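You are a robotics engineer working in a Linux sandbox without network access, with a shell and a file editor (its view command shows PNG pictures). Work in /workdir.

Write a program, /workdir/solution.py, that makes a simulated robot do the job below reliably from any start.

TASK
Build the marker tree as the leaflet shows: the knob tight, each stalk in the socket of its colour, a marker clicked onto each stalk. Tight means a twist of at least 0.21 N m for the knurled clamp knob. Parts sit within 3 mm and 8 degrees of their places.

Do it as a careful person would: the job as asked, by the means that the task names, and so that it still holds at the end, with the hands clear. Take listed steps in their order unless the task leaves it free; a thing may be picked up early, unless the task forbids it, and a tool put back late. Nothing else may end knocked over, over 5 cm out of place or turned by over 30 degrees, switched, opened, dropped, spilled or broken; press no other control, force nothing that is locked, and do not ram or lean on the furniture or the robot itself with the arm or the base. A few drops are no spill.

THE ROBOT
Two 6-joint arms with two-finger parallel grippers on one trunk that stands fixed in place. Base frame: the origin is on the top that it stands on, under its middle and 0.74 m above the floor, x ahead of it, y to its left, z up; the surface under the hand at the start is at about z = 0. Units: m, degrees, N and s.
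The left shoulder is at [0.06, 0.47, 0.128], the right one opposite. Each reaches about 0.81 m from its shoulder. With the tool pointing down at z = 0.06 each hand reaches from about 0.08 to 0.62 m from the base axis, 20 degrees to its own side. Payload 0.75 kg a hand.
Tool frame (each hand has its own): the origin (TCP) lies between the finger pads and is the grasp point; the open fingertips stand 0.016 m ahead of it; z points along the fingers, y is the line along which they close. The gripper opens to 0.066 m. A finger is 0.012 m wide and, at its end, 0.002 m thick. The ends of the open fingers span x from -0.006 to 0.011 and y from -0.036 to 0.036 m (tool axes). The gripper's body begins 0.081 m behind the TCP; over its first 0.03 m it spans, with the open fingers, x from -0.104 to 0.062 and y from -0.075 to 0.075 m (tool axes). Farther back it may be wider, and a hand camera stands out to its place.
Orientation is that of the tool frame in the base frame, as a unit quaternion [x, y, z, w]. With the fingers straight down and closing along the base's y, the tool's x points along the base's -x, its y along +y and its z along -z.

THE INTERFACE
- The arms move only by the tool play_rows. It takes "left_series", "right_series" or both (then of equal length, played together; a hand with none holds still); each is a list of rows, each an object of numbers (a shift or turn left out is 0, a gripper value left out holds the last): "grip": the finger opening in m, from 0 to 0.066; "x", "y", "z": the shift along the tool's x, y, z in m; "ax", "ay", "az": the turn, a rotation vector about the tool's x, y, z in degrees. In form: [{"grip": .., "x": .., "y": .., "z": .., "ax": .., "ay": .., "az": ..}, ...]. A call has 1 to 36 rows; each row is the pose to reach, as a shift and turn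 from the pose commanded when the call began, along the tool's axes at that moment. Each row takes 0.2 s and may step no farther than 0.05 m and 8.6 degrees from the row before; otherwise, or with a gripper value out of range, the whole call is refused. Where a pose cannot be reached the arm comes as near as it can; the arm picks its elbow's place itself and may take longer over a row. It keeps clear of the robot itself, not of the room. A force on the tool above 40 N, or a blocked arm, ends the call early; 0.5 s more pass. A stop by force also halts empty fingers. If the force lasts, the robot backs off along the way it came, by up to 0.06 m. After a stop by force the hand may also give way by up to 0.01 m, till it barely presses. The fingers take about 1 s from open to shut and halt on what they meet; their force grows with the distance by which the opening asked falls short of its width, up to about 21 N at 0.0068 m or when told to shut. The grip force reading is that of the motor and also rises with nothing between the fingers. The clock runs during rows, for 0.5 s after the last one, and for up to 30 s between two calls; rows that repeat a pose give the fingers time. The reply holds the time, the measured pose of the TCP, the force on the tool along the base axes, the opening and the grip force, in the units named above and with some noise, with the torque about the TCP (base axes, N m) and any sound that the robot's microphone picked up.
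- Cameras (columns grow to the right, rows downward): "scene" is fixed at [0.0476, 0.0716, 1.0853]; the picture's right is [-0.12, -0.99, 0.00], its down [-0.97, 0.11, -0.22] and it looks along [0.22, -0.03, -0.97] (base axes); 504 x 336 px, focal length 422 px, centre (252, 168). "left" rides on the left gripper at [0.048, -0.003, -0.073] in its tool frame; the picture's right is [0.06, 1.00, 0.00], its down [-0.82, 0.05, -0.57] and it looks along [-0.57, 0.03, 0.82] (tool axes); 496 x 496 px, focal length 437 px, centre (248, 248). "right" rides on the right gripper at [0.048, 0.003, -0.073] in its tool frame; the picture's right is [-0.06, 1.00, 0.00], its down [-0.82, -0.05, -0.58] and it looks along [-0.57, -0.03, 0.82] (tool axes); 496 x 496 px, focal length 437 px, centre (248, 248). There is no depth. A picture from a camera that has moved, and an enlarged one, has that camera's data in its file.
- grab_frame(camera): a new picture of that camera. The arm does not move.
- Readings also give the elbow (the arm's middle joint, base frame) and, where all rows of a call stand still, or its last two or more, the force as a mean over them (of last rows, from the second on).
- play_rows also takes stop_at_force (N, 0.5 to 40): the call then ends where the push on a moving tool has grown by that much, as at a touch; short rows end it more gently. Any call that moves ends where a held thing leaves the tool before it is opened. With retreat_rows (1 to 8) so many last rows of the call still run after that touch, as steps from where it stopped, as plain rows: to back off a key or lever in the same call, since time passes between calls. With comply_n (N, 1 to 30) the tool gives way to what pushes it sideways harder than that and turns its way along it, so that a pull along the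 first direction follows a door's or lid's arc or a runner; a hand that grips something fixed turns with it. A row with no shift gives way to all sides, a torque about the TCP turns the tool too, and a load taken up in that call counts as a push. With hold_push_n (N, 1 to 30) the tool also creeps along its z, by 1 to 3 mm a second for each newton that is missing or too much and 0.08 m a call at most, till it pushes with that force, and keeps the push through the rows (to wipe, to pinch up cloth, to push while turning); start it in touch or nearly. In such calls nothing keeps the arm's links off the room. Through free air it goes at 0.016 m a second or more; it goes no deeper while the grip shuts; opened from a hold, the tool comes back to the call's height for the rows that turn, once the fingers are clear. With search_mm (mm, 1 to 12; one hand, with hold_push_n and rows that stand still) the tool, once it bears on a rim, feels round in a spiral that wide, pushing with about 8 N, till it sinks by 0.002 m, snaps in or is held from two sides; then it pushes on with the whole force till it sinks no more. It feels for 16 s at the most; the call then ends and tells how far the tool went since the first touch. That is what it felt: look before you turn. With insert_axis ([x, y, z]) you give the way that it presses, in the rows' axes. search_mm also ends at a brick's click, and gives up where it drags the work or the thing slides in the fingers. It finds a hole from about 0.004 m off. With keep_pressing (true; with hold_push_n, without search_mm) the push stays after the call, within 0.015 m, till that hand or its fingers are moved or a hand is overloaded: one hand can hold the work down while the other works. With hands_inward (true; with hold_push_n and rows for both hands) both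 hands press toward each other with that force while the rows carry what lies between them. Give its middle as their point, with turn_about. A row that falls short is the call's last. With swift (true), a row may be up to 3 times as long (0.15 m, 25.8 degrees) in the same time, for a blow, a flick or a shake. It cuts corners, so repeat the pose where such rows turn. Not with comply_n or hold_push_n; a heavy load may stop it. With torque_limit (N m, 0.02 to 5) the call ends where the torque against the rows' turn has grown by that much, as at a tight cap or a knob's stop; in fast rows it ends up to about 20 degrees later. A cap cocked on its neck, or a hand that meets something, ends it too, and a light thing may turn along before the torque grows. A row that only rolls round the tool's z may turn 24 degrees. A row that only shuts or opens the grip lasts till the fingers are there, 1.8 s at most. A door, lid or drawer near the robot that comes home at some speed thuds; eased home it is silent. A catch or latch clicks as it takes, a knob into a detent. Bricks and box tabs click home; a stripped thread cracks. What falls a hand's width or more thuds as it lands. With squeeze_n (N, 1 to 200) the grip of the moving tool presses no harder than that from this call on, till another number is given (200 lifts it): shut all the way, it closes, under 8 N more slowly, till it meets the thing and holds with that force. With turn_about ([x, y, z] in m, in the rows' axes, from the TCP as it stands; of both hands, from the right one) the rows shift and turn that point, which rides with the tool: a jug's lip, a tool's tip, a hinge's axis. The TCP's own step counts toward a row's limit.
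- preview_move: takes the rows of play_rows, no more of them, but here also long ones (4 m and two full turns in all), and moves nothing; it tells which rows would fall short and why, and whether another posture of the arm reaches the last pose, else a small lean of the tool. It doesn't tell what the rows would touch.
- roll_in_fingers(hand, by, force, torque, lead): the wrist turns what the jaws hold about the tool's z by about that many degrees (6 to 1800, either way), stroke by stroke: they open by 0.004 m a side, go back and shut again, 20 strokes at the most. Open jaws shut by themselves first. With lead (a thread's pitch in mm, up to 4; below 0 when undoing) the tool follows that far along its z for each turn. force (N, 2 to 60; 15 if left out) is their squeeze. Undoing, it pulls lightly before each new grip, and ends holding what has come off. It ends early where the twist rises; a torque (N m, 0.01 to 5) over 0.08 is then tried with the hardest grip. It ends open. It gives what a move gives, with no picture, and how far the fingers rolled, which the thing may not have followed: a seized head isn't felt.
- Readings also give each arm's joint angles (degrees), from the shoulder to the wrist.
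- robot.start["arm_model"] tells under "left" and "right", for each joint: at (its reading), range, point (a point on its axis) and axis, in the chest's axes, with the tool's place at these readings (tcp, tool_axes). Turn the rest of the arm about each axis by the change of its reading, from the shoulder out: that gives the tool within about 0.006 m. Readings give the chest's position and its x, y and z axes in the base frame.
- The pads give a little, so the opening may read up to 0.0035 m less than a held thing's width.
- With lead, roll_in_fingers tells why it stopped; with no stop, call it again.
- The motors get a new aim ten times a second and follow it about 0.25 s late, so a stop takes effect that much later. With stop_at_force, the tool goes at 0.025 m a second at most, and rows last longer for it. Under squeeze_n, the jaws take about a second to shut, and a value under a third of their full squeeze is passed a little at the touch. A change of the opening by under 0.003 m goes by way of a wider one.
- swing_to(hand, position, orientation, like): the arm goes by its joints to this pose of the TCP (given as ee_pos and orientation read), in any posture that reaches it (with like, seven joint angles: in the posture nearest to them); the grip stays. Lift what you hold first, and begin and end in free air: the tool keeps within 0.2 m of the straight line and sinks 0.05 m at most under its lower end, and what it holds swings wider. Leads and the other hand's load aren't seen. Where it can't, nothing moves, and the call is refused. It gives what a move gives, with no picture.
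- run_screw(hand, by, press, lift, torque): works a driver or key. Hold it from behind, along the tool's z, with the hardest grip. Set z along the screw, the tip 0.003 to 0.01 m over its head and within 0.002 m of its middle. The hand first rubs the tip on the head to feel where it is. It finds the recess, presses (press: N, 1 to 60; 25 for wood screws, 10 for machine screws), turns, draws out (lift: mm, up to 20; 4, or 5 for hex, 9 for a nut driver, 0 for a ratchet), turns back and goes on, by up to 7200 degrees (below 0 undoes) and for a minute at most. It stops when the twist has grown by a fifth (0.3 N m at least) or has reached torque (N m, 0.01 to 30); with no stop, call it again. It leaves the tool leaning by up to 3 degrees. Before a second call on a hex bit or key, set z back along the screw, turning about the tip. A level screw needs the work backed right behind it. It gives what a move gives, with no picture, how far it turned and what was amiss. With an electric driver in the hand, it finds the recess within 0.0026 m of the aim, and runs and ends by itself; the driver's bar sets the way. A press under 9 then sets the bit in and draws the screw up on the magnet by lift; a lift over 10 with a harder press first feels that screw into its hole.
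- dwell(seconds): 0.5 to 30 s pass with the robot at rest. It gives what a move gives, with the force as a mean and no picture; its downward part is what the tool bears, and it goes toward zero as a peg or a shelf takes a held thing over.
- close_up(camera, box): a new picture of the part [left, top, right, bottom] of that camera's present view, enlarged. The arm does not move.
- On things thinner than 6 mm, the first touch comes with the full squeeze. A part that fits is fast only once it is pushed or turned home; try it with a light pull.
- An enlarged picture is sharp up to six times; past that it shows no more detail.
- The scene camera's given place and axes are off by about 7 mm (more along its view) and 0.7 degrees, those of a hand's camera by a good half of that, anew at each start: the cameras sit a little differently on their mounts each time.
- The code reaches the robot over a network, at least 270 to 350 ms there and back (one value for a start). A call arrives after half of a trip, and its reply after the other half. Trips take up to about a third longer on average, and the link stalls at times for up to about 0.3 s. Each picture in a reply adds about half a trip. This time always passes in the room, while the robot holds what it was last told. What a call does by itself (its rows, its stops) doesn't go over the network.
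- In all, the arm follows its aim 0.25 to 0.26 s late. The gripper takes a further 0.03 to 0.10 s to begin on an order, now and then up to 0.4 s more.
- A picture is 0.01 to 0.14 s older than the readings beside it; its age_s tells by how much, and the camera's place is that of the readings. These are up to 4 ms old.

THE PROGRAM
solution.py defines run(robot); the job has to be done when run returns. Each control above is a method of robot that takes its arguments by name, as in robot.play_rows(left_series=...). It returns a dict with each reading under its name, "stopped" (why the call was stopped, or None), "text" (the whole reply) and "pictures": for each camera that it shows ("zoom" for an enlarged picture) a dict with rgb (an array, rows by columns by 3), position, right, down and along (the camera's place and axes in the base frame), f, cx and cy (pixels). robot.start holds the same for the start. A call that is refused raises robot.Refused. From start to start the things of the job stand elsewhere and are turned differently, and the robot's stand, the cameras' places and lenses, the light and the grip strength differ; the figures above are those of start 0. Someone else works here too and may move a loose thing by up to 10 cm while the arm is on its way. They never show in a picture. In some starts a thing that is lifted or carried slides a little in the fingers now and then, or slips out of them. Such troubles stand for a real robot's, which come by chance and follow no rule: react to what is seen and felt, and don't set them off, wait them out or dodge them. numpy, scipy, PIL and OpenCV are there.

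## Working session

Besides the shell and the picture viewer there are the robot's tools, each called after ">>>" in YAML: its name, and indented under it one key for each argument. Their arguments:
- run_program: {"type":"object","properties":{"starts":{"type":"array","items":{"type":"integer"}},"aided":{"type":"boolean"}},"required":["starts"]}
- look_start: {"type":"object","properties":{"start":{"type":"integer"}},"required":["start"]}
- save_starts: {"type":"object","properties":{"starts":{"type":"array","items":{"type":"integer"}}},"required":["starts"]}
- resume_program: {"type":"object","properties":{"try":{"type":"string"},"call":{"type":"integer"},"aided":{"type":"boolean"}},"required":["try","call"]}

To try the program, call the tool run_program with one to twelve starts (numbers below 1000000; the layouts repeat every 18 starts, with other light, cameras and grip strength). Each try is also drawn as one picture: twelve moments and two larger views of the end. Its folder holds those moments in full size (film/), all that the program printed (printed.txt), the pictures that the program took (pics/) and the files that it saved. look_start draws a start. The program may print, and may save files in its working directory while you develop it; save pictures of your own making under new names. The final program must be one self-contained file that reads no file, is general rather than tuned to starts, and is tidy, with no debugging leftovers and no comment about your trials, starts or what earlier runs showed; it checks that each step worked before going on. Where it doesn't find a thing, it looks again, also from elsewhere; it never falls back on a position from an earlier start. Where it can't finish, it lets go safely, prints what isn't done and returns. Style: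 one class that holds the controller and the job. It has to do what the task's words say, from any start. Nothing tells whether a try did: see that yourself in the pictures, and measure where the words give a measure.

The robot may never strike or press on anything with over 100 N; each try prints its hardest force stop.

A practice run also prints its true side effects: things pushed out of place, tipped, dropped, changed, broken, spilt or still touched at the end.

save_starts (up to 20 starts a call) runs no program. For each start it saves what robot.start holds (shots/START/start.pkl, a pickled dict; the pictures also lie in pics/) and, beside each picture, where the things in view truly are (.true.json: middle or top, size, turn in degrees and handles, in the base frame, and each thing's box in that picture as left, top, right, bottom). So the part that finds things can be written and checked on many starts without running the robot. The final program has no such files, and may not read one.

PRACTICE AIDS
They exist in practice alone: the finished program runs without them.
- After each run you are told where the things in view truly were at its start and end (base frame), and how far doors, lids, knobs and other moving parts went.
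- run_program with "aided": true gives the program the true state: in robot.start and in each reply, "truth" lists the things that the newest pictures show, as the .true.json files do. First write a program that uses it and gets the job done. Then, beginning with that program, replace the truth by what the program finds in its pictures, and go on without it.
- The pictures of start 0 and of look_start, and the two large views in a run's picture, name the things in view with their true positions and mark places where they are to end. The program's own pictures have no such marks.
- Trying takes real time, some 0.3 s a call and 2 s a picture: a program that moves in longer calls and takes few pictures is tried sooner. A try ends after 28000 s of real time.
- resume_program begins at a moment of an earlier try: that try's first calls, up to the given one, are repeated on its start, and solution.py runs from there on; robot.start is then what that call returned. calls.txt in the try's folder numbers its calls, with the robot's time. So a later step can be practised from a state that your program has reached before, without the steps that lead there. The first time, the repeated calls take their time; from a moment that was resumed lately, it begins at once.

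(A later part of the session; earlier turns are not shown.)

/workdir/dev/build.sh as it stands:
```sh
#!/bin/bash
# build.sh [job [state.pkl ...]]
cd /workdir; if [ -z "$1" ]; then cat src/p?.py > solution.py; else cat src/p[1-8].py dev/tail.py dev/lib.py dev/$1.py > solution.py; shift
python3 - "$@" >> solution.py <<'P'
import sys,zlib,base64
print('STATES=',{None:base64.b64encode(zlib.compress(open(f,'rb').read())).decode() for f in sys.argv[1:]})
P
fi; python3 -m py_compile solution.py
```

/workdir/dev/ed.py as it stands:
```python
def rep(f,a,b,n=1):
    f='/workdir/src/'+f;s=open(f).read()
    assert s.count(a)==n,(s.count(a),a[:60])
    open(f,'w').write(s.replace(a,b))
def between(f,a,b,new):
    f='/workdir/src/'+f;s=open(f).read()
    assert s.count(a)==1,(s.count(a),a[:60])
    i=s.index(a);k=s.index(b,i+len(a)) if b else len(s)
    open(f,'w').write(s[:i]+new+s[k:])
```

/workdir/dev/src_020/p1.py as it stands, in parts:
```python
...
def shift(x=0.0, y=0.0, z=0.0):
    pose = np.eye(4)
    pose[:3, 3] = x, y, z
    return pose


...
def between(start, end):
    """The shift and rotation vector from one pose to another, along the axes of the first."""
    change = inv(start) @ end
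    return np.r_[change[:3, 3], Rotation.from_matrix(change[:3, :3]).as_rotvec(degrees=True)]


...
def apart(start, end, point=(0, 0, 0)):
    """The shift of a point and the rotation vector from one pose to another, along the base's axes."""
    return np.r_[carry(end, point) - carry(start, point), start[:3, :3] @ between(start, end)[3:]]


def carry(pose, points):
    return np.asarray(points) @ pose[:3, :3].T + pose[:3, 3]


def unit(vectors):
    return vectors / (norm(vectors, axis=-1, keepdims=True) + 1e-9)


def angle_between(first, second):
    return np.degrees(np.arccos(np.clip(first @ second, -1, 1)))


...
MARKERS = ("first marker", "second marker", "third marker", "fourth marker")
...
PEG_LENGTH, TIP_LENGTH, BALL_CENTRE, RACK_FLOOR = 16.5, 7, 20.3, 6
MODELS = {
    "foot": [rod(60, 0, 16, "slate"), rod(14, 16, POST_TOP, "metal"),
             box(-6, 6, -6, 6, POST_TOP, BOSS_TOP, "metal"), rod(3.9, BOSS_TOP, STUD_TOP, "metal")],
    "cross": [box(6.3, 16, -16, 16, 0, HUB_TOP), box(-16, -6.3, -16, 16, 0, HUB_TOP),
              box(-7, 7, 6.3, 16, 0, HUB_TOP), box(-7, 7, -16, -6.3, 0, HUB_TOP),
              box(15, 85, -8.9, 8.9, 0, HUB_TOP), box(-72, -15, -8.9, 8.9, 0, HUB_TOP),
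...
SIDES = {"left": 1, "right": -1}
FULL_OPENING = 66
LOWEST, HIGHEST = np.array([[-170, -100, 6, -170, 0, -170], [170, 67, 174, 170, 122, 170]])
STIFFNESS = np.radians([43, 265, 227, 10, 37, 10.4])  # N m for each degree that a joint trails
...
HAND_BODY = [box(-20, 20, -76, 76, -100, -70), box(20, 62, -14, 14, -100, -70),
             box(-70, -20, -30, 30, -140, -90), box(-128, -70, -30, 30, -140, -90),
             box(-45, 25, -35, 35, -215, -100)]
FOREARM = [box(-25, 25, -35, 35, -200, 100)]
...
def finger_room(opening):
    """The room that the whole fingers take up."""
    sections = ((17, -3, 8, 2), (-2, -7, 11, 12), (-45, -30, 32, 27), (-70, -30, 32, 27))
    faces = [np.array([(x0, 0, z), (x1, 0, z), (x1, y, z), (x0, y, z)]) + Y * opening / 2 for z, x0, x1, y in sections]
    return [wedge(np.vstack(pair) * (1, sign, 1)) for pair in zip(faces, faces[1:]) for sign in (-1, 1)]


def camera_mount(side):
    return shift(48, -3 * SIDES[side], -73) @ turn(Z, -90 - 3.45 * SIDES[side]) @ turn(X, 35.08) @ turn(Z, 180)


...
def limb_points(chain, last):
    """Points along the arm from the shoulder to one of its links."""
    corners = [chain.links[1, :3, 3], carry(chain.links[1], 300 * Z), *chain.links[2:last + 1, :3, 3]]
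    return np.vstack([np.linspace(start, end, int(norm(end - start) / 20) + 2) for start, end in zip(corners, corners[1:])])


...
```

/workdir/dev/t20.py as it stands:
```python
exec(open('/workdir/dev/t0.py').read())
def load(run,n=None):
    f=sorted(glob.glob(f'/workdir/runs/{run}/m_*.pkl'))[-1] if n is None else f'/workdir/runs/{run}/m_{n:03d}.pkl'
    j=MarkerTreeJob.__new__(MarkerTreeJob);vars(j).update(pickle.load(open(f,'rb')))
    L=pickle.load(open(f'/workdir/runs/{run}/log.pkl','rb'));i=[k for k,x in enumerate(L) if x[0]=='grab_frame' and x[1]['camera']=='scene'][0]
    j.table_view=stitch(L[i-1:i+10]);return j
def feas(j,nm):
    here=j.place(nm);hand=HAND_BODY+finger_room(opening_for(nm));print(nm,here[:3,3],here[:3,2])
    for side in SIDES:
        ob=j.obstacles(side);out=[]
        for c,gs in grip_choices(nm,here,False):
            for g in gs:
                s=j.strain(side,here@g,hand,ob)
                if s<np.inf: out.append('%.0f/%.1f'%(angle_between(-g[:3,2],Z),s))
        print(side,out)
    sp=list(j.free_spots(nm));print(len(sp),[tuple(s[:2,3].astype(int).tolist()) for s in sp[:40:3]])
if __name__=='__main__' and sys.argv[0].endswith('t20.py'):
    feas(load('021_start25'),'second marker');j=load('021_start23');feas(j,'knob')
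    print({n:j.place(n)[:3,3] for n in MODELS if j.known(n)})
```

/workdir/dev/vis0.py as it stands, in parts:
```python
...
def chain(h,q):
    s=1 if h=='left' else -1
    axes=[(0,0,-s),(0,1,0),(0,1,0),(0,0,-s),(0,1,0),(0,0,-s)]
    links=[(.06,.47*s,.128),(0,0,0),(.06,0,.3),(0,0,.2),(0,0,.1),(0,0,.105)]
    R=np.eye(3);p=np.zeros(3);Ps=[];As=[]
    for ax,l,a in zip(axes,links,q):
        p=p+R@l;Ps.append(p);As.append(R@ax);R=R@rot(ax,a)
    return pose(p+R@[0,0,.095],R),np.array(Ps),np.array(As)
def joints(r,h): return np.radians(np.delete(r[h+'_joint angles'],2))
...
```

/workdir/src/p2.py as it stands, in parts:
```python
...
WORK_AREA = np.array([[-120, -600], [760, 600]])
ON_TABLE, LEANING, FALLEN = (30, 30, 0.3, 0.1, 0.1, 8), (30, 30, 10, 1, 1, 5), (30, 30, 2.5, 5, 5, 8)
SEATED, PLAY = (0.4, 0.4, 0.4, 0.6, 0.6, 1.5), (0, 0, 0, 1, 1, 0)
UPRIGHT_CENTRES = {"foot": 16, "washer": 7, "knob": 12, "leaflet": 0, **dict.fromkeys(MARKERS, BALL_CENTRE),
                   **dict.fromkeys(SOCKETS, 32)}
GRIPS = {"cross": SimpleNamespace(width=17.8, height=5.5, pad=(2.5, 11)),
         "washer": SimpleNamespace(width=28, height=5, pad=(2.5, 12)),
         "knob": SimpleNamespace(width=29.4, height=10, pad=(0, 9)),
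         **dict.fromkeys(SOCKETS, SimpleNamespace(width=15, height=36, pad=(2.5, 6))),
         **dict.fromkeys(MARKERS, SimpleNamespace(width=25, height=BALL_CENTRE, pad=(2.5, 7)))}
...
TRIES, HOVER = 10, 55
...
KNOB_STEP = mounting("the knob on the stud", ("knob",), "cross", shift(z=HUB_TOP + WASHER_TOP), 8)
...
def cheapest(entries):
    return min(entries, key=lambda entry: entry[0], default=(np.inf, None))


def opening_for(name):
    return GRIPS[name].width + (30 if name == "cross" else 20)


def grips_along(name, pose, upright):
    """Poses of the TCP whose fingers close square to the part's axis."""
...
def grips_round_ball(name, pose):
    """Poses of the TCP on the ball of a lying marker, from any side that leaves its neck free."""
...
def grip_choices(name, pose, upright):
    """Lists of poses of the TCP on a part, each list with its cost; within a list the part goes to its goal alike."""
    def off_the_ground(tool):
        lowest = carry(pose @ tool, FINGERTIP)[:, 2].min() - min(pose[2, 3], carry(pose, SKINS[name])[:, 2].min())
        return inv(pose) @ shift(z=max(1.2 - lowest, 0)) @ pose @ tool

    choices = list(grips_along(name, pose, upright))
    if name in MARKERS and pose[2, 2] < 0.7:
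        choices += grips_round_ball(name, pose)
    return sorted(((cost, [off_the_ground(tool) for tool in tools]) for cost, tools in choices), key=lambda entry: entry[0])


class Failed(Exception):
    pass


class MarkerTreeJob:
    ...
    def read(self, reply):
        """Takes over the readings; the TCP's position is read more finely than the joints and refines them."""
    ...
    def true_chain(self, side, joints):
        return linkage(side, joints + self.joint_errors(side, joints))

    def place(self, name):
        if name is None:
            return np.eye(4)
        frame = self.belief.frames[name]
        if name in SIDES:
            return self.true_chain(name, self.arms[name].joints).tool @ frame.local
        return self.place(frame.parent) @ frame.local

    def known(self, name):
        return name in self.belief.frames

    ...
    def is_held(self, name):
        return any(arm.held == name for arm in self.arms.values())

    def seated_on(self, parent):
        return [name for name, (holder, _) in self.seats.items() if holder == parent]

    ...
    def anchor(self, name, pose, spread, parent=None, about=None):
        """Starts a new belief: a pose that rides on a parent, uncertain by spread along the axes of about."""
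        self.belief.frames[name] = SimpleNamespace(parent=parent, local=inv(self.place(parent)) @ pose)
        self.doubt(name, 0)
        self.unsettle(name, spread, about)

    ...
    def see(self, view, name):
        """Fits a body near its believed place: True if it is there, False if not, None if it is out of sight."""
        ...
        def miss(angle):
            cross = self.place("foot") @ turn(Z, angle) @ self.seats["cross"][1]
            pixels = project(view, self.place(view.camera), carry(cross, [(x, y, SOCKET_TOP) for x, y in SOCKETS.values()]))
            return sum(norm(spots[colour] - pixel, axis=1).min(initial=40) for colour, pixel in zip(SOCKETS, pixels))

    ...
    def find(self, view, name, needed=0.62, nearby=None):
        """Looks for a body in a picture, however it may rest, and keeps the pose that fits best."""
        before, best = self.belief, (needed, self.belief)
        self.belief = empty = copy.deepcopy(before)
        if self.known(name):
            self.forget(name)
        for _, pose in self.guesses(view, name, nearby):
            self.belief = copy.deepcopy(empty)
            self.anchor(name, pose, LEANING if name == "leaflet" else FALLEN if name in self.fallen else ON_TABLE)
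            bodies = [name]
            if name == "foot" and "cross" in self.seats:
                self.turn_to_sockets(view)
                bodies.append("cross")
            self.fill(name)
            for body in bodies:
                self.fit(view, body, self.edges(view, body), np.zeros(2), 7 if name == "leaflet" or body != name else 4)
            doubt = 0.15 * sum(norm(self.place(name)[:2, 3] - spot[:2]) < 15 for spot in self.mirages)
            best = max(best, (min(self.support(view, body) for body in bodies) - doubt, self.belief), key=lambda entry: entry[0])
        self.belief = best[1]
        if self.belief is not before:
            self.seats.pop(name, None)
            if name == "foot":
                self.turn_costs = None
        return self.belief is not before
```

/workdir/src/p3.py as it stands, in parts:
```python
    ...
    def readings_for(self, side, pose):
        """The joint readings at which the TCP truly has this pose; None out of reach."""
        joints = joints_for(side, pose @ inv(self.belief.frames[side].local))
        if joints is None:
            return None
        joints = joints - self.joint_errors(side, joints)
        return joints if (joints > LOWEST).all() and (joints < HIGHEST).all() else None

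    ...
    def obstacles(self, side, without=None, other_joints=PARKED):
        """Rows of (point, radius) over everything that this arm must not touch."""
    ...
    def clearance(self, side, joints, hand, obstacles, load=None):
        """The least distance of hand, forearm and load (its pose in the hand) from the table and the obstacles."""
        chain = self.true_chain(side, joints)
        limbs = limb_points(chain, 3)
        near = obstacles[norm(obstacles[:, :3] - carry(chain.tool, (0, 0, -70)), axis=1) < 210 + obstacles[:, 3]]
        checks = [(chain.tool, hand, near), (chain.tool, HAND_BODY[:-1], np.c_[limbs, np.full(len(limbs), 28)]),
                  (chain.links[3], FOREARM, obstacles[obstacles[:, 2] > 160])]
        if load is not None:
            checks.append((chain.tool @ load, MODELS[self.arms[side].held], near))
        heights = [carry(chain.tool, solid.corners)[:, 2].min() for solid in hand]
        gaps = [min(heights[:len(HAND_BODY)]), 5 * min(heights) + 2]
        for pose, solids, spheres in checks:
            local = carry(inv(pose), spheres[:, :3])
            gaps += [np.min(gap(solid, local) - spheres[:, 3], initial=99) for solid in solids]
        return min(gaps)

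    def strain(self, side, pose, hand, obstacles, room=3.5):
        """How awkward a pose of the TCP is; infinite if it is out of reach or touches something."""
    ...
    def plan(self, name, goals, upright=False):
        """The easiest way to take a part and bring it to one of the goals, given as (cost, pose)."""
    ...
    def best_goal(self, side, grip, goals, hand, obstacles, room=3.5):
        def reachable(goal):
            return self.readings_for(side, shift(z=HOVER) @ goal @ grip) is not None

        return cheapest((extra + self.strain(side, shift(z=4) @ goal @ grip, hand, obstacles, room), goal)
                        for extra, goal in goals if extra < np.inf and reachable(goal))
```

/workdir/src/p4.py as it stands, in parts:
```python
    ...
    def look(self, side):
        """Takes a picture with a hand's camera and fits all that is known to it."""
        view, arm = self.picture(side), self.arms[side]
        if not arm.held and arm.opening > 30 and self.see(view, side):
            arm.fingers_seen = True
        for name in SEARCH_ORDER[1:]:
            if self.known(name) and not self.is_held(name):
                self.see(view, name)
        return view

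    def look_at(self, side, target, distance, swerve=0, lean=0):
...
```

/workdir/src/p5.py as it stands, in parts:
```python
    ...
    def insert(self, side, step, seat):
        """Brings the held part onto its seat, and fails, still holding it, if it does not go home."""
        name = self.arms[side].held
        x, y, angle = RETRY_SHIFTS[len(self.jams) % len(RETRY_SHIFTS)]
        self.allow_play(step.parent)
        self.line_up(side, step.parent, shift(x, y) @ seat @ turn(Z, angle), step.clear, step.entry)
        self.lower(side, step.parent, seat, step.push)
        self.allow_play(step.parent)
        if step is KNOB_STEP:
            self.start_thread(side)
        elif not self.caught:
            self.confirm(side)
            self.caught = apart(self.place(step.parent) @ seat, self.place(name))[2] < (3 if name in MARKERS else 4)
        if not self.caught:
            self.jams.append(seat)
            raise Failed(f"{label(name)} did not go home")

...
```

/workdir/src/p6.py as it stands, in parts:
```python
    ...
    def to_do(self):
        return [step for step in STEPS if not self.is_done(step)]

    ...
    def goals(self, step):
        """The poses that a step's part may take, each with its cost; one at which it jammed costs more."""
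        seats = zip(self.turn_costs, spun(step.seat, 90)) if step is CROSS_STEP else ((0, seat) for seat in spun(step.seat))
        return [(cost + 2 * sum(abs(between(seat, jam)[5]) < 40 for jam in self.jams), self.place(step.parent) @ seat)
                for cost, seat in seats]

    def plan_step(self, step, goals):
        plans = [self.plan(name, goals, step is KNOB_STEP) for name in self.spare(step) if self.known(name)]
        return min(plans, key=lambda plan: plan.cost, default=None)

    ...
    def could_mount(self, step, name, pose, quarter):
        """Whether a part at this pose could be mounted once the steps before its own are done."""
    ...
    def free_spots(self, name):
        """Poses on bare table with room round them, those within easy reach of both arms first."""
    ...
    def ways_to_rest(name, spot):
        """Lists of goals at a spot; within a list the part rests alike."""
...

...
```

```bash
cd /workdir; export OMP_NUM_THREADS=1 OPENBLAS_NUM_THREADS=1; cat > dev/t21.py <<'E'
exec(open('/workdir/dev/t20.py').read())
j=load('021_start23')
print({n:j.place(n)[:3,3].round(0).tolist() for n in MODELS if j.known(n)})
print(j.place('leaflet').round(2))
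print(j.seats.keys(), j.turn_costs)
step=KNOB_STEP;goals=j.goals(step)
hand=HAND_BODY+finger_room(opening_for('knob'))
for side in SIDES:
    ob=j.obstacles(side,'knob')
    for extra,grips in grip_choices('knob',j.place('knob'),True):
        g=grips[0]
        out=[]
        for c,goal in goals:
            pose=shift(z=4)@goal@g
            q=j.readings_for(side,pose)
            out.append('-' if q is None else '%.0f(%.0f,%.0f,%.0f)%s'%(j.clearance(side,q,hand,ob),q[2],q[4],q[5],'' if j.readings_for(side,shift(z=HOVER)@goal@g) is not None else 'H'))
        print(side,out)
E
python3 dev/t21.py; grep -E "PLAN|STEP|FAIL|REHEARSE" runs/021_start23/dev.txt | head -20 | cut -c1-200
```

```text
{'foot': [339.0, -59.0, 1.0], 'cross': [339.0, -59.0, 51.0], 'washer': [340.0, -59.0, 61.0], 'knob': [86.0, -31.0, -0.0], 'rack': [222.0, -315.0, -0.0], 'leaflet': [443.0, -49.0, 7.0], 'red': [257.0, -338.0, 6.0], 'yellow': [253.0, -286.0, 6.0], 'blue': [261.0, -390.0, 5.0], 'green': [249.0, -234.0, 6.0], 'first marker': [402.0, -372.0, -0.0], 'second marker': [384.0, -164.0, 0.0], 'third marker': [217.0, -28.0, -0.0], 'fourth marker': [211.0, -34.0, 7.0]}
[[  0.1   0.5  -0.9 443. ]
 [ -1.    0.   -0.1 -48.8]
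 [  0.    0.9   0.5   6.5]
 [  0.    0.    0.    1. ]]
dict_keys(['red', 'yellow', 'blue', 'green', 'cross', 'washer']) [np.float64(84.87513634573746), np.float64(76.74850553807718), np.float64(91.41683459718017), np.float64(75.30423808852387)]
left ['-', '-', '-', '-', '-', '-', '-', '-', '-', '-', '-', '-', '-', '-', '-', '-', '-', '-', '-', '-', '-', '-', '-', '-']
right ['6(72,76,135)', '6(72,76,120)', '7(72,76,105)', '7(72,76,90)', '7(72,76,75)', '8(72,76,59)', '7(72,76,44)', '7(72,76,29)', '8(72,76,14)', '7(71,76,-1)', '7(71,77,-16)', '8(71,77,-31)', '7(70,77,-46)', '7(70,77,-61)', '8(70,77,-76)', '7(70,77,-90)', '7(70,77,-105)', '8(70,77,-120)', '7(70,77,-135)', '7(71,77,-150)', '8(71,77,-165)', '-', '7(72,77,165)', '7(72,76,150)']
[48 t150 r215] STEP the cross on the foot
[52 t167 r238] REHEARSE 0 cro:5.1 was:10.5 kno:inf red:4.3 yel:3.7 blu:6.1 gre:6.9 sec:1.9 fir:1.9 thi:2.8 fou:21.8
[52 t167 r248] REHEARSE 1 cro:5.3 was:10.6 kno:inf red:4.4 yel:3.8 blu:6.1 gre:7.0 thi:1.9 fir:1.9 sec:6.0 fou:10.0
[52 t167 r258] REHEARSE 2 cro:7.1 was:10.5 kno:inf red:3.1 yel:3.8 blu:6.0 gre:7.0 fir:1.9 sec:3.4 thi:5.7 fou:inf
[52 t167 r269] REHEARSE 3 cro:5.4 was:10.6 kno:inf red:3.1 yel:3.7 blu:6.1 gre:6.9 fir:1.9 thi:2.4 sec:5.0 fou:10.6
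[52 t167 r270] PLAN cross left 80.7 tilt 0 [112.  298.1   0.4]
[83 t256 r343] STEP the washer on the stud
[83 t256 r343] PLAN washer left 6.1 tilt 15 [334.2 101.8  -1.2]
[114 t314 r416] STEP the knob on the stud
[114 t314 r439] FAIL no hand can bring the knob to its seat
[116 t338 r451] STEP the knob on the stud
[116 t338 r472] FAIL no hand can bring the knob to its seat
[118 t360 r481] STEP the knob on the stud
[118 t360 r499] FAIL no hand can bring the knob to its seat
[120 t380 r511] STEP the knob on the stud
[120 t380 r529] FAIL no hand can bring the knob to its seat
[122 t401 r540] STEP the knob on the stud
[122 t401 r556] FAIL no hand can bring the knob to its seat
[123 t418 r563] STEP the knob on the stud
[123 t418 r577] FAIL no hand can bring the knob to its seat
```

```bash
cd /workdir; ls runs/021_start23 | head -30; cat dev/m.py; cat dev/t5.py | head -40
```

```text
calls.txt
dev.txt
film
film.png
log.pkl
m_048.pkl
m_083.pkl
m_114.pkl
m_116.pkl
m_118.pkl
m_120.pkl
m_122.pkl
m_123.pkl
m_124.pkl
m_125.pkl
m_126.pkl
m_127.pkl
moves.pkl
o014.jpg
o016.jpg
o018.jpg
o020.jpg
o022.jpg
o025.jpg
o027.jpg
o029.jpg
o031.jpg
o042.jpg
o044.jpg
o046.jpg
import sys,glob
sys.path.insert(0,'/workdir/dev')
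from mont import mont
d=glob.glob(f'/workdir/runs/{sys.argv[1]}')[0];fs=[]
for x in sys.argv[2].split(','):
    fs+=[f'{d}/o{int(x):03d}.jpg'] if x.isdigit() else sorted(glob.glob(f'{d}/pics/{int(x[1:]):03d}_*.png'))[:1] if x[0]=='p' else glob.glob(f'{d}/film/*')[:0]+[sorted(glob.glob(f'{d}/film/*.png'))[int(x[1:])]]
mont(fs,'/workdir/v/m.png',int(sys.argv[3]) if len(sys.argv)>3 else 2,int(sys.argv[4]) if len(sys.argv)>4 else 740)
exec(open('/workdir/dev/t0.py').read())
def setup(s):
    j=MarkerTreeJob(SimpleNamespace(start=pickle.load(open(f'/workdir/shots/{s}/start.pkl','rb'))))
    for a in j.arms.values(): a.joints=PARKED.copy()
    m=iter(MARKERS);seen=[]
    for t in truth(s):
        x,y,z=np.array(t['centre'])*1000;T=shift(x,y)@turn(Z,t['yaw']);n=t['name']
        if any(n==a and abs(x-b)+abs(y-c)<5 for a,b,c in seen): continue
        seen.append((n,x,y))
        if n=='reflecting marker': j.anchor(next(m),T@(shift(z=z-16) if t['tilt']<30 else resting_poses(MARKERS[0])[1]),ON_TABLE)
        elif 'cross' in n: j.anchor('cross',T@shift(-6.5,-4),ON_TABLE)
        elif n=='leaflet': j.anchor(n,T@shift(y=-96.5)@turn(X,60.3),ON_TABLE)
        elif n.split()[-1] in MODELS: j.anchor(n.split()[-1],T,ON_TABLE)
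    j.fill_rack();return j
def show(j,n,goals,**kw):
    if not j.known(n): return f'{n[:3]}:?',None
    p=j.plan(n,goals,**kw)
    if p is None: return f'{n[:3]}:NONE',goals[0][1]
    g=j.best_goal(p.side,p.grip,goals,HAND_BODY+finger_room(opening_for(n)),j.obstacles(p.side,n))[1]
    return f'{n[:3]}:{p.side[0]}{np.degrees(np.arcsin(p.grip[2,0]*-1)):.0f}/{p.cost:.1f}',g
spin=lambda T:[(0,T@turn(Z,a)) for a in range(0,360,15)]
if __name__=='__main__':
  for s in map(int,sys.argv[1:]):
    j=setup(s);F=j.place('foot');out=[];t=time.time()
    goals=[F@shift(z=POST_TOP)@turn(Z,a) for a in range(0,360,90)]
    goals=[(max(0,max(norm(carry(g,(x,y,0))[:2]-(60,-470)) for x,y in SOCKETS.values())-560)/15,g) for g in goals]
    o,g=show(j,'cross',goals);out.append(o);C=g if g is not None else goals[0][1];j.anchor('cross',C,ON_TABLE)
    for n,T,kw in [('washer',C@shift(z=10),{}),('knob',C@shift(z=19),dict(upright=True))]+[(c,C@shift(*xy,6),{}) for c,xy in SOCKETS.items()]+[(m,C@shift(*xy,STALK_LENGTHS[c]),{}) for m,(c,xy) in zip(MARKERS,SOCKETS.items())]:
        o,g=show(j,n,spin(T),**kw);out.append(o);j.anchor(n,T,ON_TABLE)
    print(s,*out,'%.0fs'%(time.time()-t),flush=True)
```

```bash
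cd /workdir; export OMP_NUM_THREADS=1 OPENBLAS_NUM_THREADS=1; cat > dev/t21.py <<'E'
exec(open('/workdir/dev/t20.py').read())
j=load('021_start23')
name='knob';step=KNOB_STEP
print([(a.joints.round(0),a.held) for a in j.arms.values()])
feas(j,'knob')
spots=[]
for spot in j.free_spots(name):
    if len(spots) < 12 and all(norm(spot - other) > 50 for other in spots): spots.append(spot)
for spot in spots:
    goals=j.ways_to_rest(name,spot)[0]
    p=j.plan(name,goals)
    print(spot[:2,3],p.cost,getattr(p,'side',None),j.could_mount(step,name,goals[0][1],0))
E
python3 dev/t21.py; python3 dev/m.py 021_start23 14 1 1000
```

```text
[(array([ 59.,  37.,  24.,   4., 102., -23.]), None), (array([-30., -28., 105.,  -0., 100.,   0.]), None)]
knob [ 86.3 -30.6  -0.1] [-0. -0.  1.]
left ['25/3.5', '15/2.7', '15/3.2', '15/2.4', '15/2.3', '15/2.3', '35/3.2', '35/2.8', '35/2.7', '35/2.8', '25/1.7', '25/2.1', '25/2.6', '25/1.8', '25/1.9', '25/1.9', '45/4.8', '45/3.0', '45/3.0', '45/3.1', '45/3.3', '45/3.5']
right []
216 [(200, 40), (220, 60), (260, 60), (280, 60), (180, 60), (220, 100), (160, 40), (200, -120), (220, 120), (160, 60), (200, -140), (220, -140), (140, 40), (180, -120)]
[200.  40.] 4.315857536100156 left False
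[260.  60.] 4.547354163405812 left False
[200. 100.] 4.2928440981201845 left False
[ 200. -120.] 5.501697033715814 left False
[140.  20.] 4.416787967681556 left False
[260. 120.] 4.344397720160449 left False
[200. 160.] 4.2911016366712165 left False
[300. 160.] 4.291318847452178 left False
[140. -80.] 4.779918767601545 left False
[140.  80.] 4.291382350519754 left False
[240. 200.] 4.2922453076851115 left False
[360. 160.] 4.3441983028250934 left False
```

View /workdir/v/m.png

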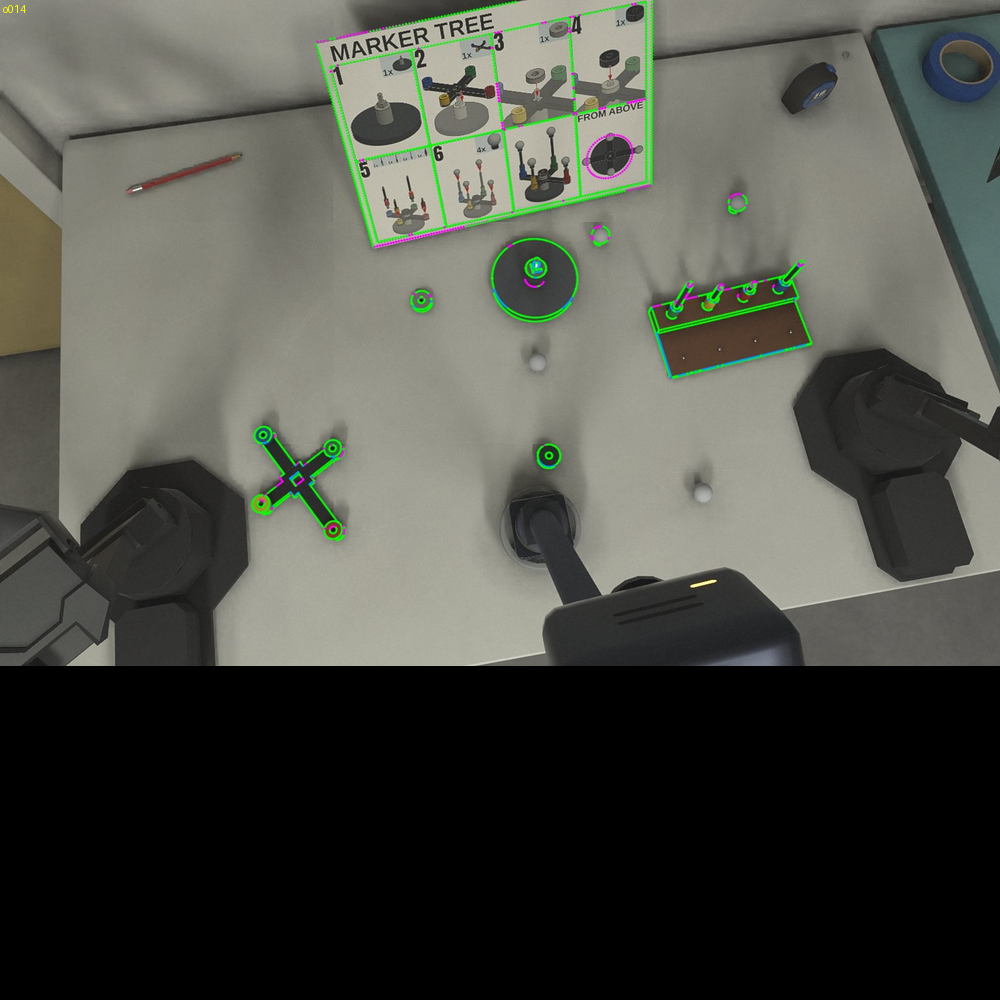

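```bash
cd /workdir; export OMP_NUM_THREADS=1 OPENBLAS_NUM_THREADS=1; cat > dev/t21.py <<'E'
exec(open('/workdir/dev/t20.py').read())
j=load('021_start23')
name='knob';step=KNOB_STEP
j.anchor(name,shift(200,-120),ON_TABLE)
side='right'
hand=HAND_BODY+finger_room(opening_for('knob'))
ob=j.obstacles(side);here=j.place(name)
for extra,grips in grip_choices('knob',here,True):
    print([round(j.strain(side,here@g,hand,ob),1) for g in grips])
    print([round(j.clearance(side,j.readings_for(side,here@g),hand,ob),1) if j.readings_for(side,here@g) is not None else None for g in grips])
    cost, grip = cheapest((j.strain(side, here @ grip, hand, ob), grip) for grip in grips)
    print(grip.round(2))
    print(j.best_goal(side,grip,j.goals(step),hand,j.obstacles(side,name))[0])
    for c,goal in j.goals(step)[:3]:
        q=j.readings_for(side,shift(z=4)@goal@grip);print(q,j.clearance(side,q,hand,j.obstacles(side,name)),j.readings_for(side,shift(z=HOVER)@goal@grip))
print(j.belief.errors[j.slots['right offsets']],j.belief.errors[j.slots['right sag']],j.belief.frames['right'].local.round(2))
print(j.place('cross').round(2))
E
python3 dev/t21.py
```

```text
[inf, inf, inf, inf, inf, inf, inf, inf, inf, inf, inf, inf, inf, inf, inf, inf, inf, inf, inf, inf, inf, inf, inf, inf]
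[np.float64(1.5), np.float64(1.5), np.float64(1.5), np.float64(1.5), np.float64(1.5), np.float64(1.5), np.float64(1.5), np.float64(1.5), np.float64(1.4), np.float64(1.4), np.float64(1.4), np.float64(1.4), np.float64(1.4), np.float64(1.3), np.float64(1.3), np.float64(1.3), None, None, np.float64(1.3), np.float64(-10.4), np.float64(-10.6), np.float64(1.4), np.float64(1.4), np.float64(1.4)]
[[-1.  0.  0. -0.]
 [ 0.  1.  0.  0.]
 [-0.  0. -1. 19.]
 [ 0.  0.  0.  1.]]
1.4335773143611854
[ 58.8  30.3  72.   -6.5  76.1 135. ] 6.390101084963032 [ 58.8  28.6  65.   -6.4  84.8 134.9]
[ 58.8  30.2  72.2  -6.4  76.  119.9] 6.412211342045065 [ 58.8  28.5  65.2  -6.4  84.7 119.9]
[ 58.7  30.2  72.3  -6.3  75.8 104.8] 7.487832799745359 [ 58.7  28.5  65.3  -6.3  84.6 104.8]
[-2.8 -2.2  1.7  6.1  0.2  2.8] [ 0.   0.2 -0.1 -1.  -0.9  0. ] [[ 1.   0.   0.   0.5]
 [-0.   1.  -0.   2. ]
 [-0.   0.   1.  -1.8]
 [ 0.   0.   0.   1. ]]
[[  0.1   1.   -0.  339.2]
 [ -1.    0.1  -0.  -59.4]
 [ -0.    0.    1.   50.9]
 [  0.    0.    0.    1. ]]
```

```bash
cd /workdir; grep -E "find .* (third|fourth) marker|see . (third|fourth) marker" runs/021_start23/dev.txt | head -24 | cut -c1-170; python3 dev/m.py 021_start23 16,18,20,22 2 700
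```

```text
[14 t9 r58]   find s third marker False
[16 t43 r79]   find r third marker True [192.5 -22.   -0.2] tilt 0 sup 0.86
[16 t43 r81]   find r fourth marker False
[18 t54 r90]   see r third marker False sup 0.15 chi 9 [0. 0. 0. 0. 0. 0.] [195.1 -23.9  -0.2]
[18 t54 r93]   find r fourth marker False
[20 t64 r104]   find r fourth marker False
[22 t73 r113]   find r fourth marker False
[25 t87 r123]   see l third marker False sup 0.11 chi 1 [-0.  0.  0. -0. -0. -0.] [201.5 -19.3  -0.2]
[25 t87 r127]   find l fourth marker False
[27 t95 r139]   find l fourth marker False
[29 t105 r156]   find l fourth marker False
[31 t115 r169]   find l fourth marker False
[42 t123 r187]   find s fourth marker False
[44 t136 r194]   see l third marker False sup 0.11 chi 1 [ 0. -0.  0. -0. -0. -0.] [212.2 -24.7  -0.2]
[44 t136 r197]   find l fourth marker False
[46 t143 r205]   find l fourth marker False
[48 t150 r213]   see l third marker False sup 0.05 chi 3 [ 0.  0.  0. -0. -0. -0.] [215.9 -28.2  -0.2]
[48 t150 r215]   find l fourth marker True [210.2 -34.2   6.8] tilt 73 sup 0.65
```

View /workdir/v/m.png

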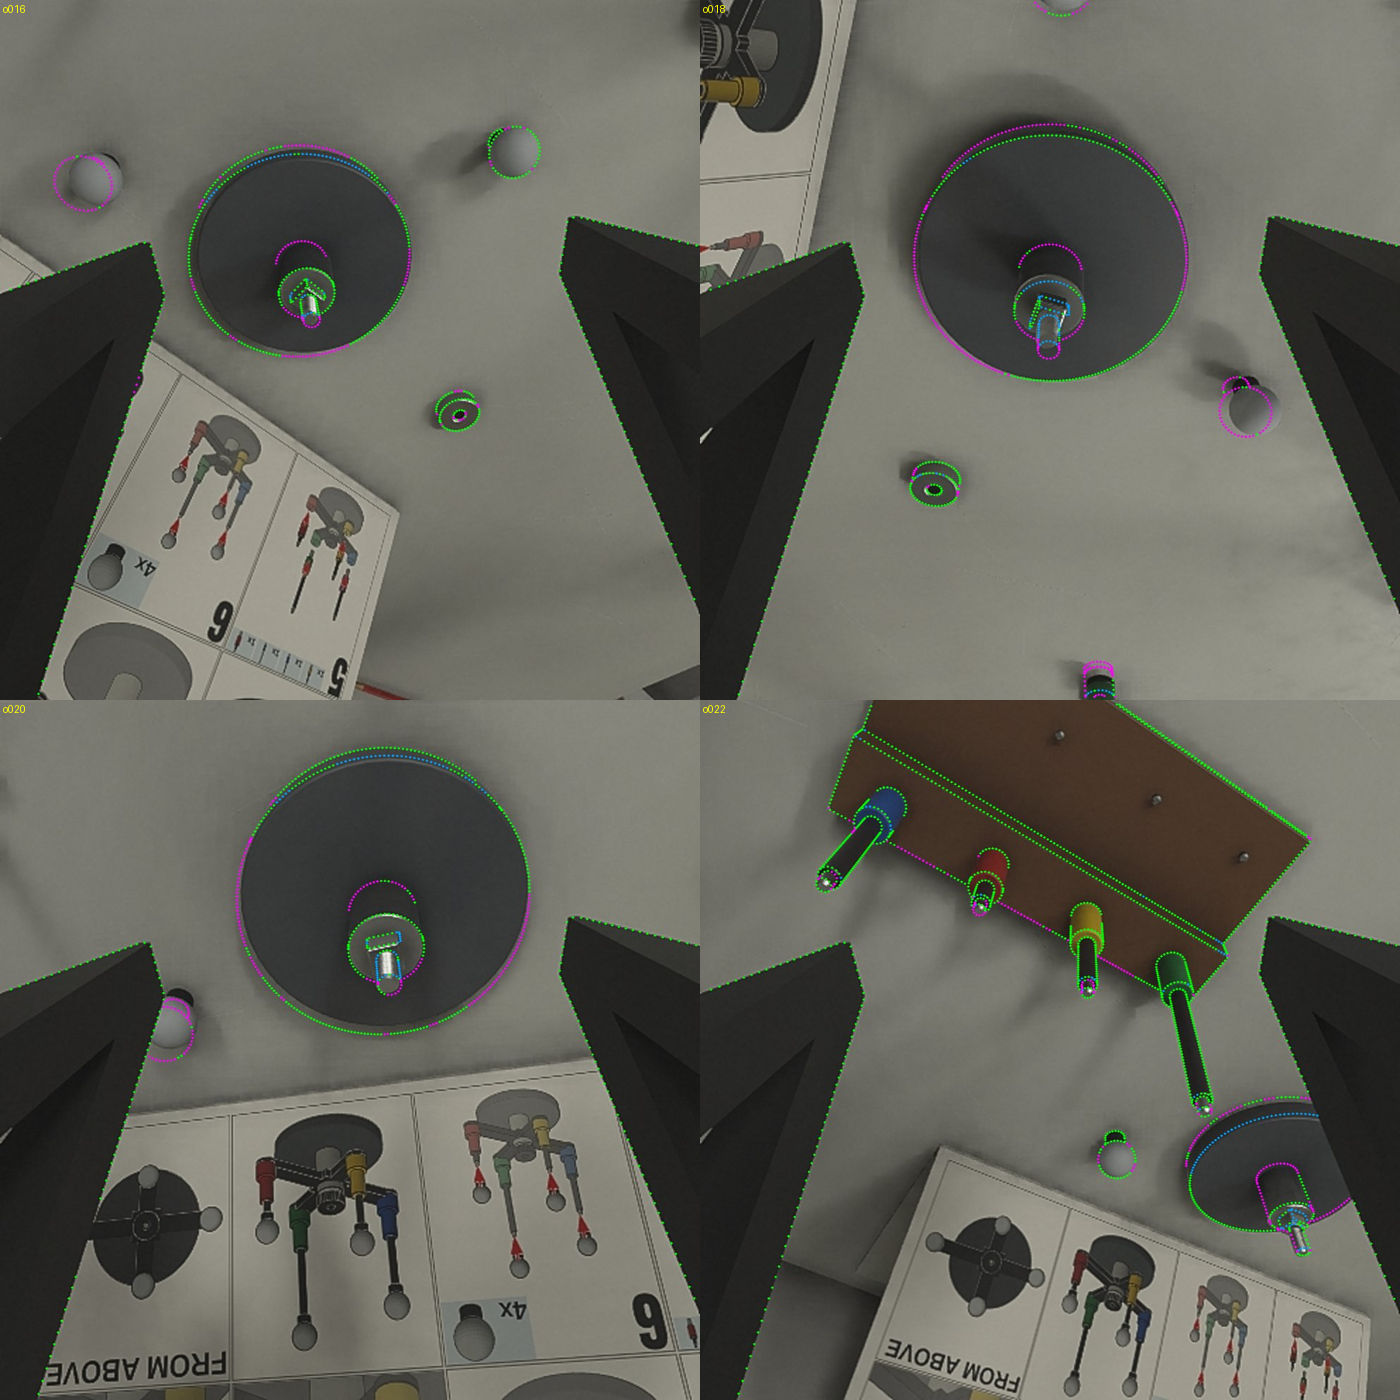

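```bash
cd /workdir; export OMP_NUM_THREADS=1 OPENBLAS_NUM_THREADS=1 PYTHONPATH=$PYTHONPATH:/workdir/dev; cp -r src dev/src_021; python3 - <<'E'
from ed import *
between('p3.py','        chain = self.true_chain(side, joints)\n        limbs = limb_points(chain, 3)','        for pose, solids, spheres in checks:','''        chain = self.true_chain(side, joints)
        tool, limbs = chain.tool @ self.belief.frames[side].local, limb_points(chain, 3)
        near = obstacles[norm(obstacles[:, :3] - carry(tool, (0, 0, -70)), axis=1) < 210 + obstacles[:, 3]]
        checks = [(tool, hand, near), (tool, HAND_BODY[:-1], np.c_[limbs, np.full(len(limbs), 28)]),
                  (chain.links[3], FOREARM, obstacles[obstacles[:, 2] > 160])]
        if load is not None:
            checks.append((tool @ load, MODELS[self.arms[side].held], near))
        heights = [carry(tool, solid.corners)[:, 2].min() for solid in hand]
        gaps = [min(heights[:len(HAND_BODY)]), 3 * min(heights) + 12]
''')
between('p2.py','    choices = list(grips_along(name, pose, upright))','class Failed','''    def shows_neck(tool):
        return angle_between(unit(carry(tool, CAMERA_PLACE) - BALL_CENTRE * Z), Z) > 27

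    choices = list(grips_along(name, pose, upright))
    if name in MARKERS and pose[2, 2] < 0.7:
        choices += grips_round_ball(name, pose)
    return sorted(((cost, [off_the_ground(tool) for tool in tools]) for cost, tools in choices
                   if name not in MARKERS or shows_neck(tools[0])), key=lambda entry: entry[0])


''')
rep('p1.py','''FULL_OPENING = 66
''','''FULL_OPENING, CAMERA_PLACE = 66, (48, 0, -73)
''')
rep('p1.py','shift(48, -3 * SIDES[side], -73) @','shift(*CAMERA_PLACE) @ shift(y=-3 * SIDES[side]) @')
rep('p2.py','(30, 30, 2.5, 5, 5, 8)','(30, 30, 1, 5, 5, 8)')
rep('p2.py','''            self.anchor(name, pose, LEANING if name == "leaflet" else FALLEN if name in self.fallen else ON_TABLE)
''','''            self.anchor(name, pose, LEANING if name == "leaflet" else FALLEN if name in self.fallen else ON_TABLE,
                        about=shift(*carry(pose, UPRIGHT_CENTRES.get(name, 0) * Z)))
''')
rep('p4.py','''            if self.known(name) and not self.is_held(name):
                self.see(view, name)
        return view
''','''            if self.known(name) and not self.is_held(name) and self.see(view, name) is False and self.is_loose(name):
                self.anchor(name, self.place(name), MISLAID)
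                self.see(view, name)
        return view
''')
rep('p2.py','''    def seated_on(self, parent):''','''    def is_loose(self, name):
        return name in GRIPS and self.belief.frames[name].parent is None

    def seated_on(self, parent):''')
rep('p2.py','SEATED, PLAY = (0.4, 0.4, 0.4, 0.6, 0.6, 1.5), (0, 0, 0, 1, 1, 0)','SEATED, PLAY, MISLAID = (0.4, 0.4, 0.4, 0.6, 0.6, 1.5), (0, 0, 0, 1, 1, 0), (8, 8, 0.5, 0.5, 0.5, 5)')
rep('p5.py','''            self.caught = apart(self.place(step.parent) @ seat, self.place(name))[2] < (3 if name in MARKERS else 4)
''','''            miss = apart(self.place(step.parent) @ seat, self.place(name))
            self.caught = norm(miss[:2]) < 1.5 and -1.5 < miss[2] < 2.5 if name in MARKERS else miss[2] < 4
''')
E
cat > dev/t21.py <<'E'
exec(open('/workdir/dev/t20.py').read())
j=load('021_start25');feas(j,'second marker')
print({n:j.place(n)[:3,3].round(0).tolist() for n in MODELS if j.known(n)})
j=load('021_start23')
name='knob';step=KNOB_STEP
for spot in list(j.free_spots(name))[:20:4]:
    goals=j.ways_to_rest(name,spot)[0]
    p=j.plan(name,goals)
    print(spot[:2,3],p.cost,getattr(p,'side',None),j.could_mount(step,name,goals[0][1],0))
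E
python3 dev/t21.py
```

```text
second marker [280.7 103.7  -0.7] [ 0.9 -0.4  0.3]
left []
right []
187 [(340, 0), (340, -20), (340, 40), (300, 80), (340, 80), (260, 120), (280, 120), (240, 140), (260, 140), (280, 140), (240, 160), (260, 160), (200, 180), (340, 140)]
{'foot': [190.0, 1.0, 1.0], 'cross': [191.0, 1.0, 50.0], 'washer': [191.0, 0.0, 60.0], 'knob': [190.0, 1.0, 69.0], 'rack': [142.0, -195.0, -0.0], 'leaflet': [405.0, 139.0, 9.0], 'red': [200.0, -84.0, 55.0], 'yellow': [138.0, -5.0, 55.0], 'blue': [183.0, 73.0, 55.0], 'green': [250.0, 7.0, 55.0], 'first marker': [138.0, -5.0, 138.0], 'second marker': [281.0, 104.0, -1.0], 'third marker': [183.0, 73.0, 158.0], 'fourth marker': [200.0, -84.0, 117.0]}
[200.  40.] 4.325064017182481 left True
[240.  60.] 4.413316251996989 left True
[220.  80.] 4.261269393853663 left True
[180.  60.] 4.218405237097004 left True
[280.  80.] 4.663824978220479 left True
```

```bash
cd /workdir; export OMP_NUM_THREADS=1 OPENBLAS_NUM_THREADS=1 PYTHONPATH=$PYTHONPATH:/workdir/dev; python3 - <<'E'
from ed import *
rep('p3.py','''        heights = [carry(tool, solid.corners)[:, 2].min() for solid in hand]
''','''        heights = [carry(tool, solid.corners)[:, 2].min() - near[:, 2].min(initial=0) for solid in hand]
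''')
E
cat > dev/t21.py <<'E'
exec(open('/workdir/dev/t20.py').read())
j=load('021_start25');feas(j,'second marker')
step=j.to_do()[0];print(step.title,j.plan_step(step,j.goals(step)))
E
python3 dev/t21.py; (python3 dev/t16.py 0 1 2 3 4 5 6 7 8 > /tmp/a.txt 2>&1 &  python3 dev/t16.py 9 10 11 12 13 14 15 16 17 > /tmp/b.txt 2>&1; wait; cat /tmp/a.txt /tmp/b.txt | cut -c1-420)
```

```text
second marker [280.7 103.7  -0.7] [ 0.9 -0.4  0.3]
left ['65/1.3', '75/1.3', '52/2.5', '90/1.9', '70/2.4', '70/1.7', '70/2.6', '70/1.4', '60/2.2', '87/3.9', '75/2.1', '90/2.2', '90/2.4']
right []
187 [(340, 0), (340, -20), (340, 40), (300, 80), (340, 80), (260, 120), (280, 120), (240, 140), (260, 140), (280, 140), (240, 160), (260, 160), (200, 180), (340, 140)]
a marker on the green stalk namespace(cost=np.float64(6.266703702660106), name='second marker', side='left', grip=array([[-0.4,  0. ,  0.9, -5.3],
       [ 0. ,  1. , -0. ,  0.1],
       [-0.9, -0. , -0.4, 25.5],
       [ 0. ,  0. ,  0. ,  1. ]]))
0 cro:l0/32.7 was:r0/4.0 kno:l0/2.9 red:r0/2.2 yel:r0/3.0 blu:r15/4.8 gre:r25/6.1 thi:r15/1.2 sec:r15/1.7 fou:r15/1.7 fir:r15/2.2 40s [30.1 31.8 29.9 30.5]
1 cro:l0/59.2 was:r15/5.3 kno:l0/2.9 red:r0/4.1 yel:r25/5.5 blu:r15/5.1 gre:r25/6.0 sec:r15/1.3 fir:l15/1.4 thi:l15/1.4 fou:r15/1.7 42s [58.8 59.7 60.3 56.9] RELAY knob right 1.3 from [450. -73.] to [220. -80.]
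2 cro:l0/37.3 was:l0/3.9 kno:l0/2.2 red:r0/2.5 yel:r0/3.5 blu:r15/4.9 gre:r25/6.0 fou:r15/1.2 thi:r15/1.6 sec:l25/2.4 fir:r45/6.4 47s [34.7 36.  54.  38.3]
3 cro:l0/32.0 was:r0/3.9 kno:r0/2.2 red:r0/2.5 yel:r0/3.4 blu:r15/4.8 gre:r25/6.1 sec:r15/1.4 fir:r15/1.7 thi:r15/1.8 fou:r15/1.9 31s [29.8 29.6 29.9 29.9]
4 cro:l0/30.9 was:l0/3.9 kno:r0/2.2 red:r0/2.5 yel:r0/3.4 blu:r15/4.9 gre:l25/5.5 thi:r15/1.3 sec:l15/1.4 fir:l15/1.5 fou:r15/1.9 53s [28.8 30.4 31.1 34.2]
5 cro:l15/60.5 was:l15/5.3 kno:r0/2.2 red:r0/3.8 yel:r0/3.3 blu:r15/4.9 gre:r25/6.1 fir:r15/1.4 thi:r15/1.7 fou:r15/1.8 sec:l25/2.7 50s [56.4 55.9 78.8 55.4] RELAY knob left 3.1 from [ 90. -30.] to [200.  40.]
6 cro:l0/31.2 was:l0/4.0 kno:r0/2.2 red:r0/2.5 yel:r0/3.4 blu:r15/4.9 gre:l25/5.4 thi:r15/1.3 fou:r15/1.3 sec:r25/2.3 fir:r15/1.8 37s [30.8 30.5 29.  30. ]
7 cro:l0/64.9 was:l0/4.0 kno:r0/2.2 red:r0/2.5 yel:r0/3.6 blu:r15/4.9 gre:r25/6.0 sec:l15/1.4 fir:r15/1.7 thi:r15/2.0 fou:r58/11.8 55s RELAY first marker right 1.9 from [89. -9.] to [340.   0.] [62.8 62.6 65.2 63.1]
8 cro:l0/32.2 was:l0/4.0 kno:r0/2.2 red:r0/2.4 yel:r0/3.2 blu:r15/5.0 gre:r25/6.1 fir:r15/1.4 thi:r15/1.5 sec:r15/1.6 fou:r15/1.8 34s [29.3 29.4 29.3 29.4]
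9 cro:l0/89.7 was:l0/4.0 kno:l0/2.2 red:l15/6.1 yel:r25/5.5 blu:r25/5.5 gre:l25/5.8 fou:l15/1.3 fir:l25/2.9 sec:r35/3.6 thi:l15/1.3 50s RELAY fourth marker right 2.1 from [ 220. -269.] to [200.  40.] [ 90.4  88.9 108.5  87.5] RELAY knob right 1.2 from [ 304. -170.] to [280. -20.] RELAY third marker right 1.8 from [ 267. -275.] to [280.   0.]
10 cro:l0/31.2 was:l0/4.1 kno:l0/2.2 red:r0/2.5 yel:r0/3.3 blu:r15/5.0 gre:r25/5.8 fou:r15/1.2 sec:r15/1.3 fir:r15/1.7 thi:l15/1.9 44s [30.9 30.8 32.1 29. ]
11 cro:l0/32.1 was:l0/4.2 kno:l0/2.3 red:r0/2.5 yel:r0/3.5 blu:r25/5.4 gre:l25/5.7 thi:r15/1.4 fou:r15/1.4 fir:l15/1.6 sec:l15/2.0 38s [35.8 31.1 30.  33.2]
12 cro:l0/69.6 was:l0/4.0 kno:l0/2.2 red:r45/8.0 yel:r45/8.6 blu:r35/6.9 gre:l25/5.6 fir:l15/1.2 thi:l15/1.6 fou:l25/2.7 sec:r35/3.8 39s [82.1 84.9 82.5 67.3] RELAY knob right 1.2 from [ 105. -155.] to [200.   0.]
13 cro:l0/32.5 was:l0/3.9 kno:l0/2.3 red:r0/2.5 yel:r15/3.8 blu:r15/4.9 gre:l25/5.4 sec:r15/1.9 fou:r15/1.5 fir:r15/1.5 thi:r15/1.8 40s [31.2 35.2 30.4 30.6]
14 cro:l0/30.9 was:r0/3.9 kno:r0/2.2 red:r0/2.4 yel:r0/3.2 blu:r15/5.0 gre:r25/6.0 fir:r15/1.2 thi:r15/1.3 sec:l15/1.2 fou:r15/1.4 40s [28.2 28.  28.1 28.2]
15 cro:l0/38.0 was:l15/5.1 kno:l0/2.2 red:r0/3.5 yel:r0/3.3 blu:r25/5.3 gre:l25/5.9 fir:r15/1.3 sec:l15/1.3 fou:r25/2.9 thi:r35/4.0 42s [35.2 40.9 37.8 36.8]
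16 cro:l0/40.4 was:r15/5.5 kno:l0/3.5 red:r0/2.5 yel:r15/4.0 blu:r35/6.7 gre:l25/5.3 fir:r15/1.2 fou:l15/1.9 thi:l15/3.1 sec:r35/3.6 50s [40.2 39.3 37.6 39.6]
17 cro:r15/56.7 was:r0/3.9 kno:r0/2.2 red:r0/2.5 yel:r0/3.3 blu:r15/5.0 gre:r25/6.1 fir:r15/1.3 fou:l15/1.4 sec:r15/1.6 thi:r15/1.9 48s [52.3 52.6 52.  51.9] RELAY knob left 2.2 from [443.   6.] to [200.   0.]
```

```bash
cd /workdir; dev/build.sh jall && echo built; wc -l solution.py
```

```text
built
1929 solution.py
```

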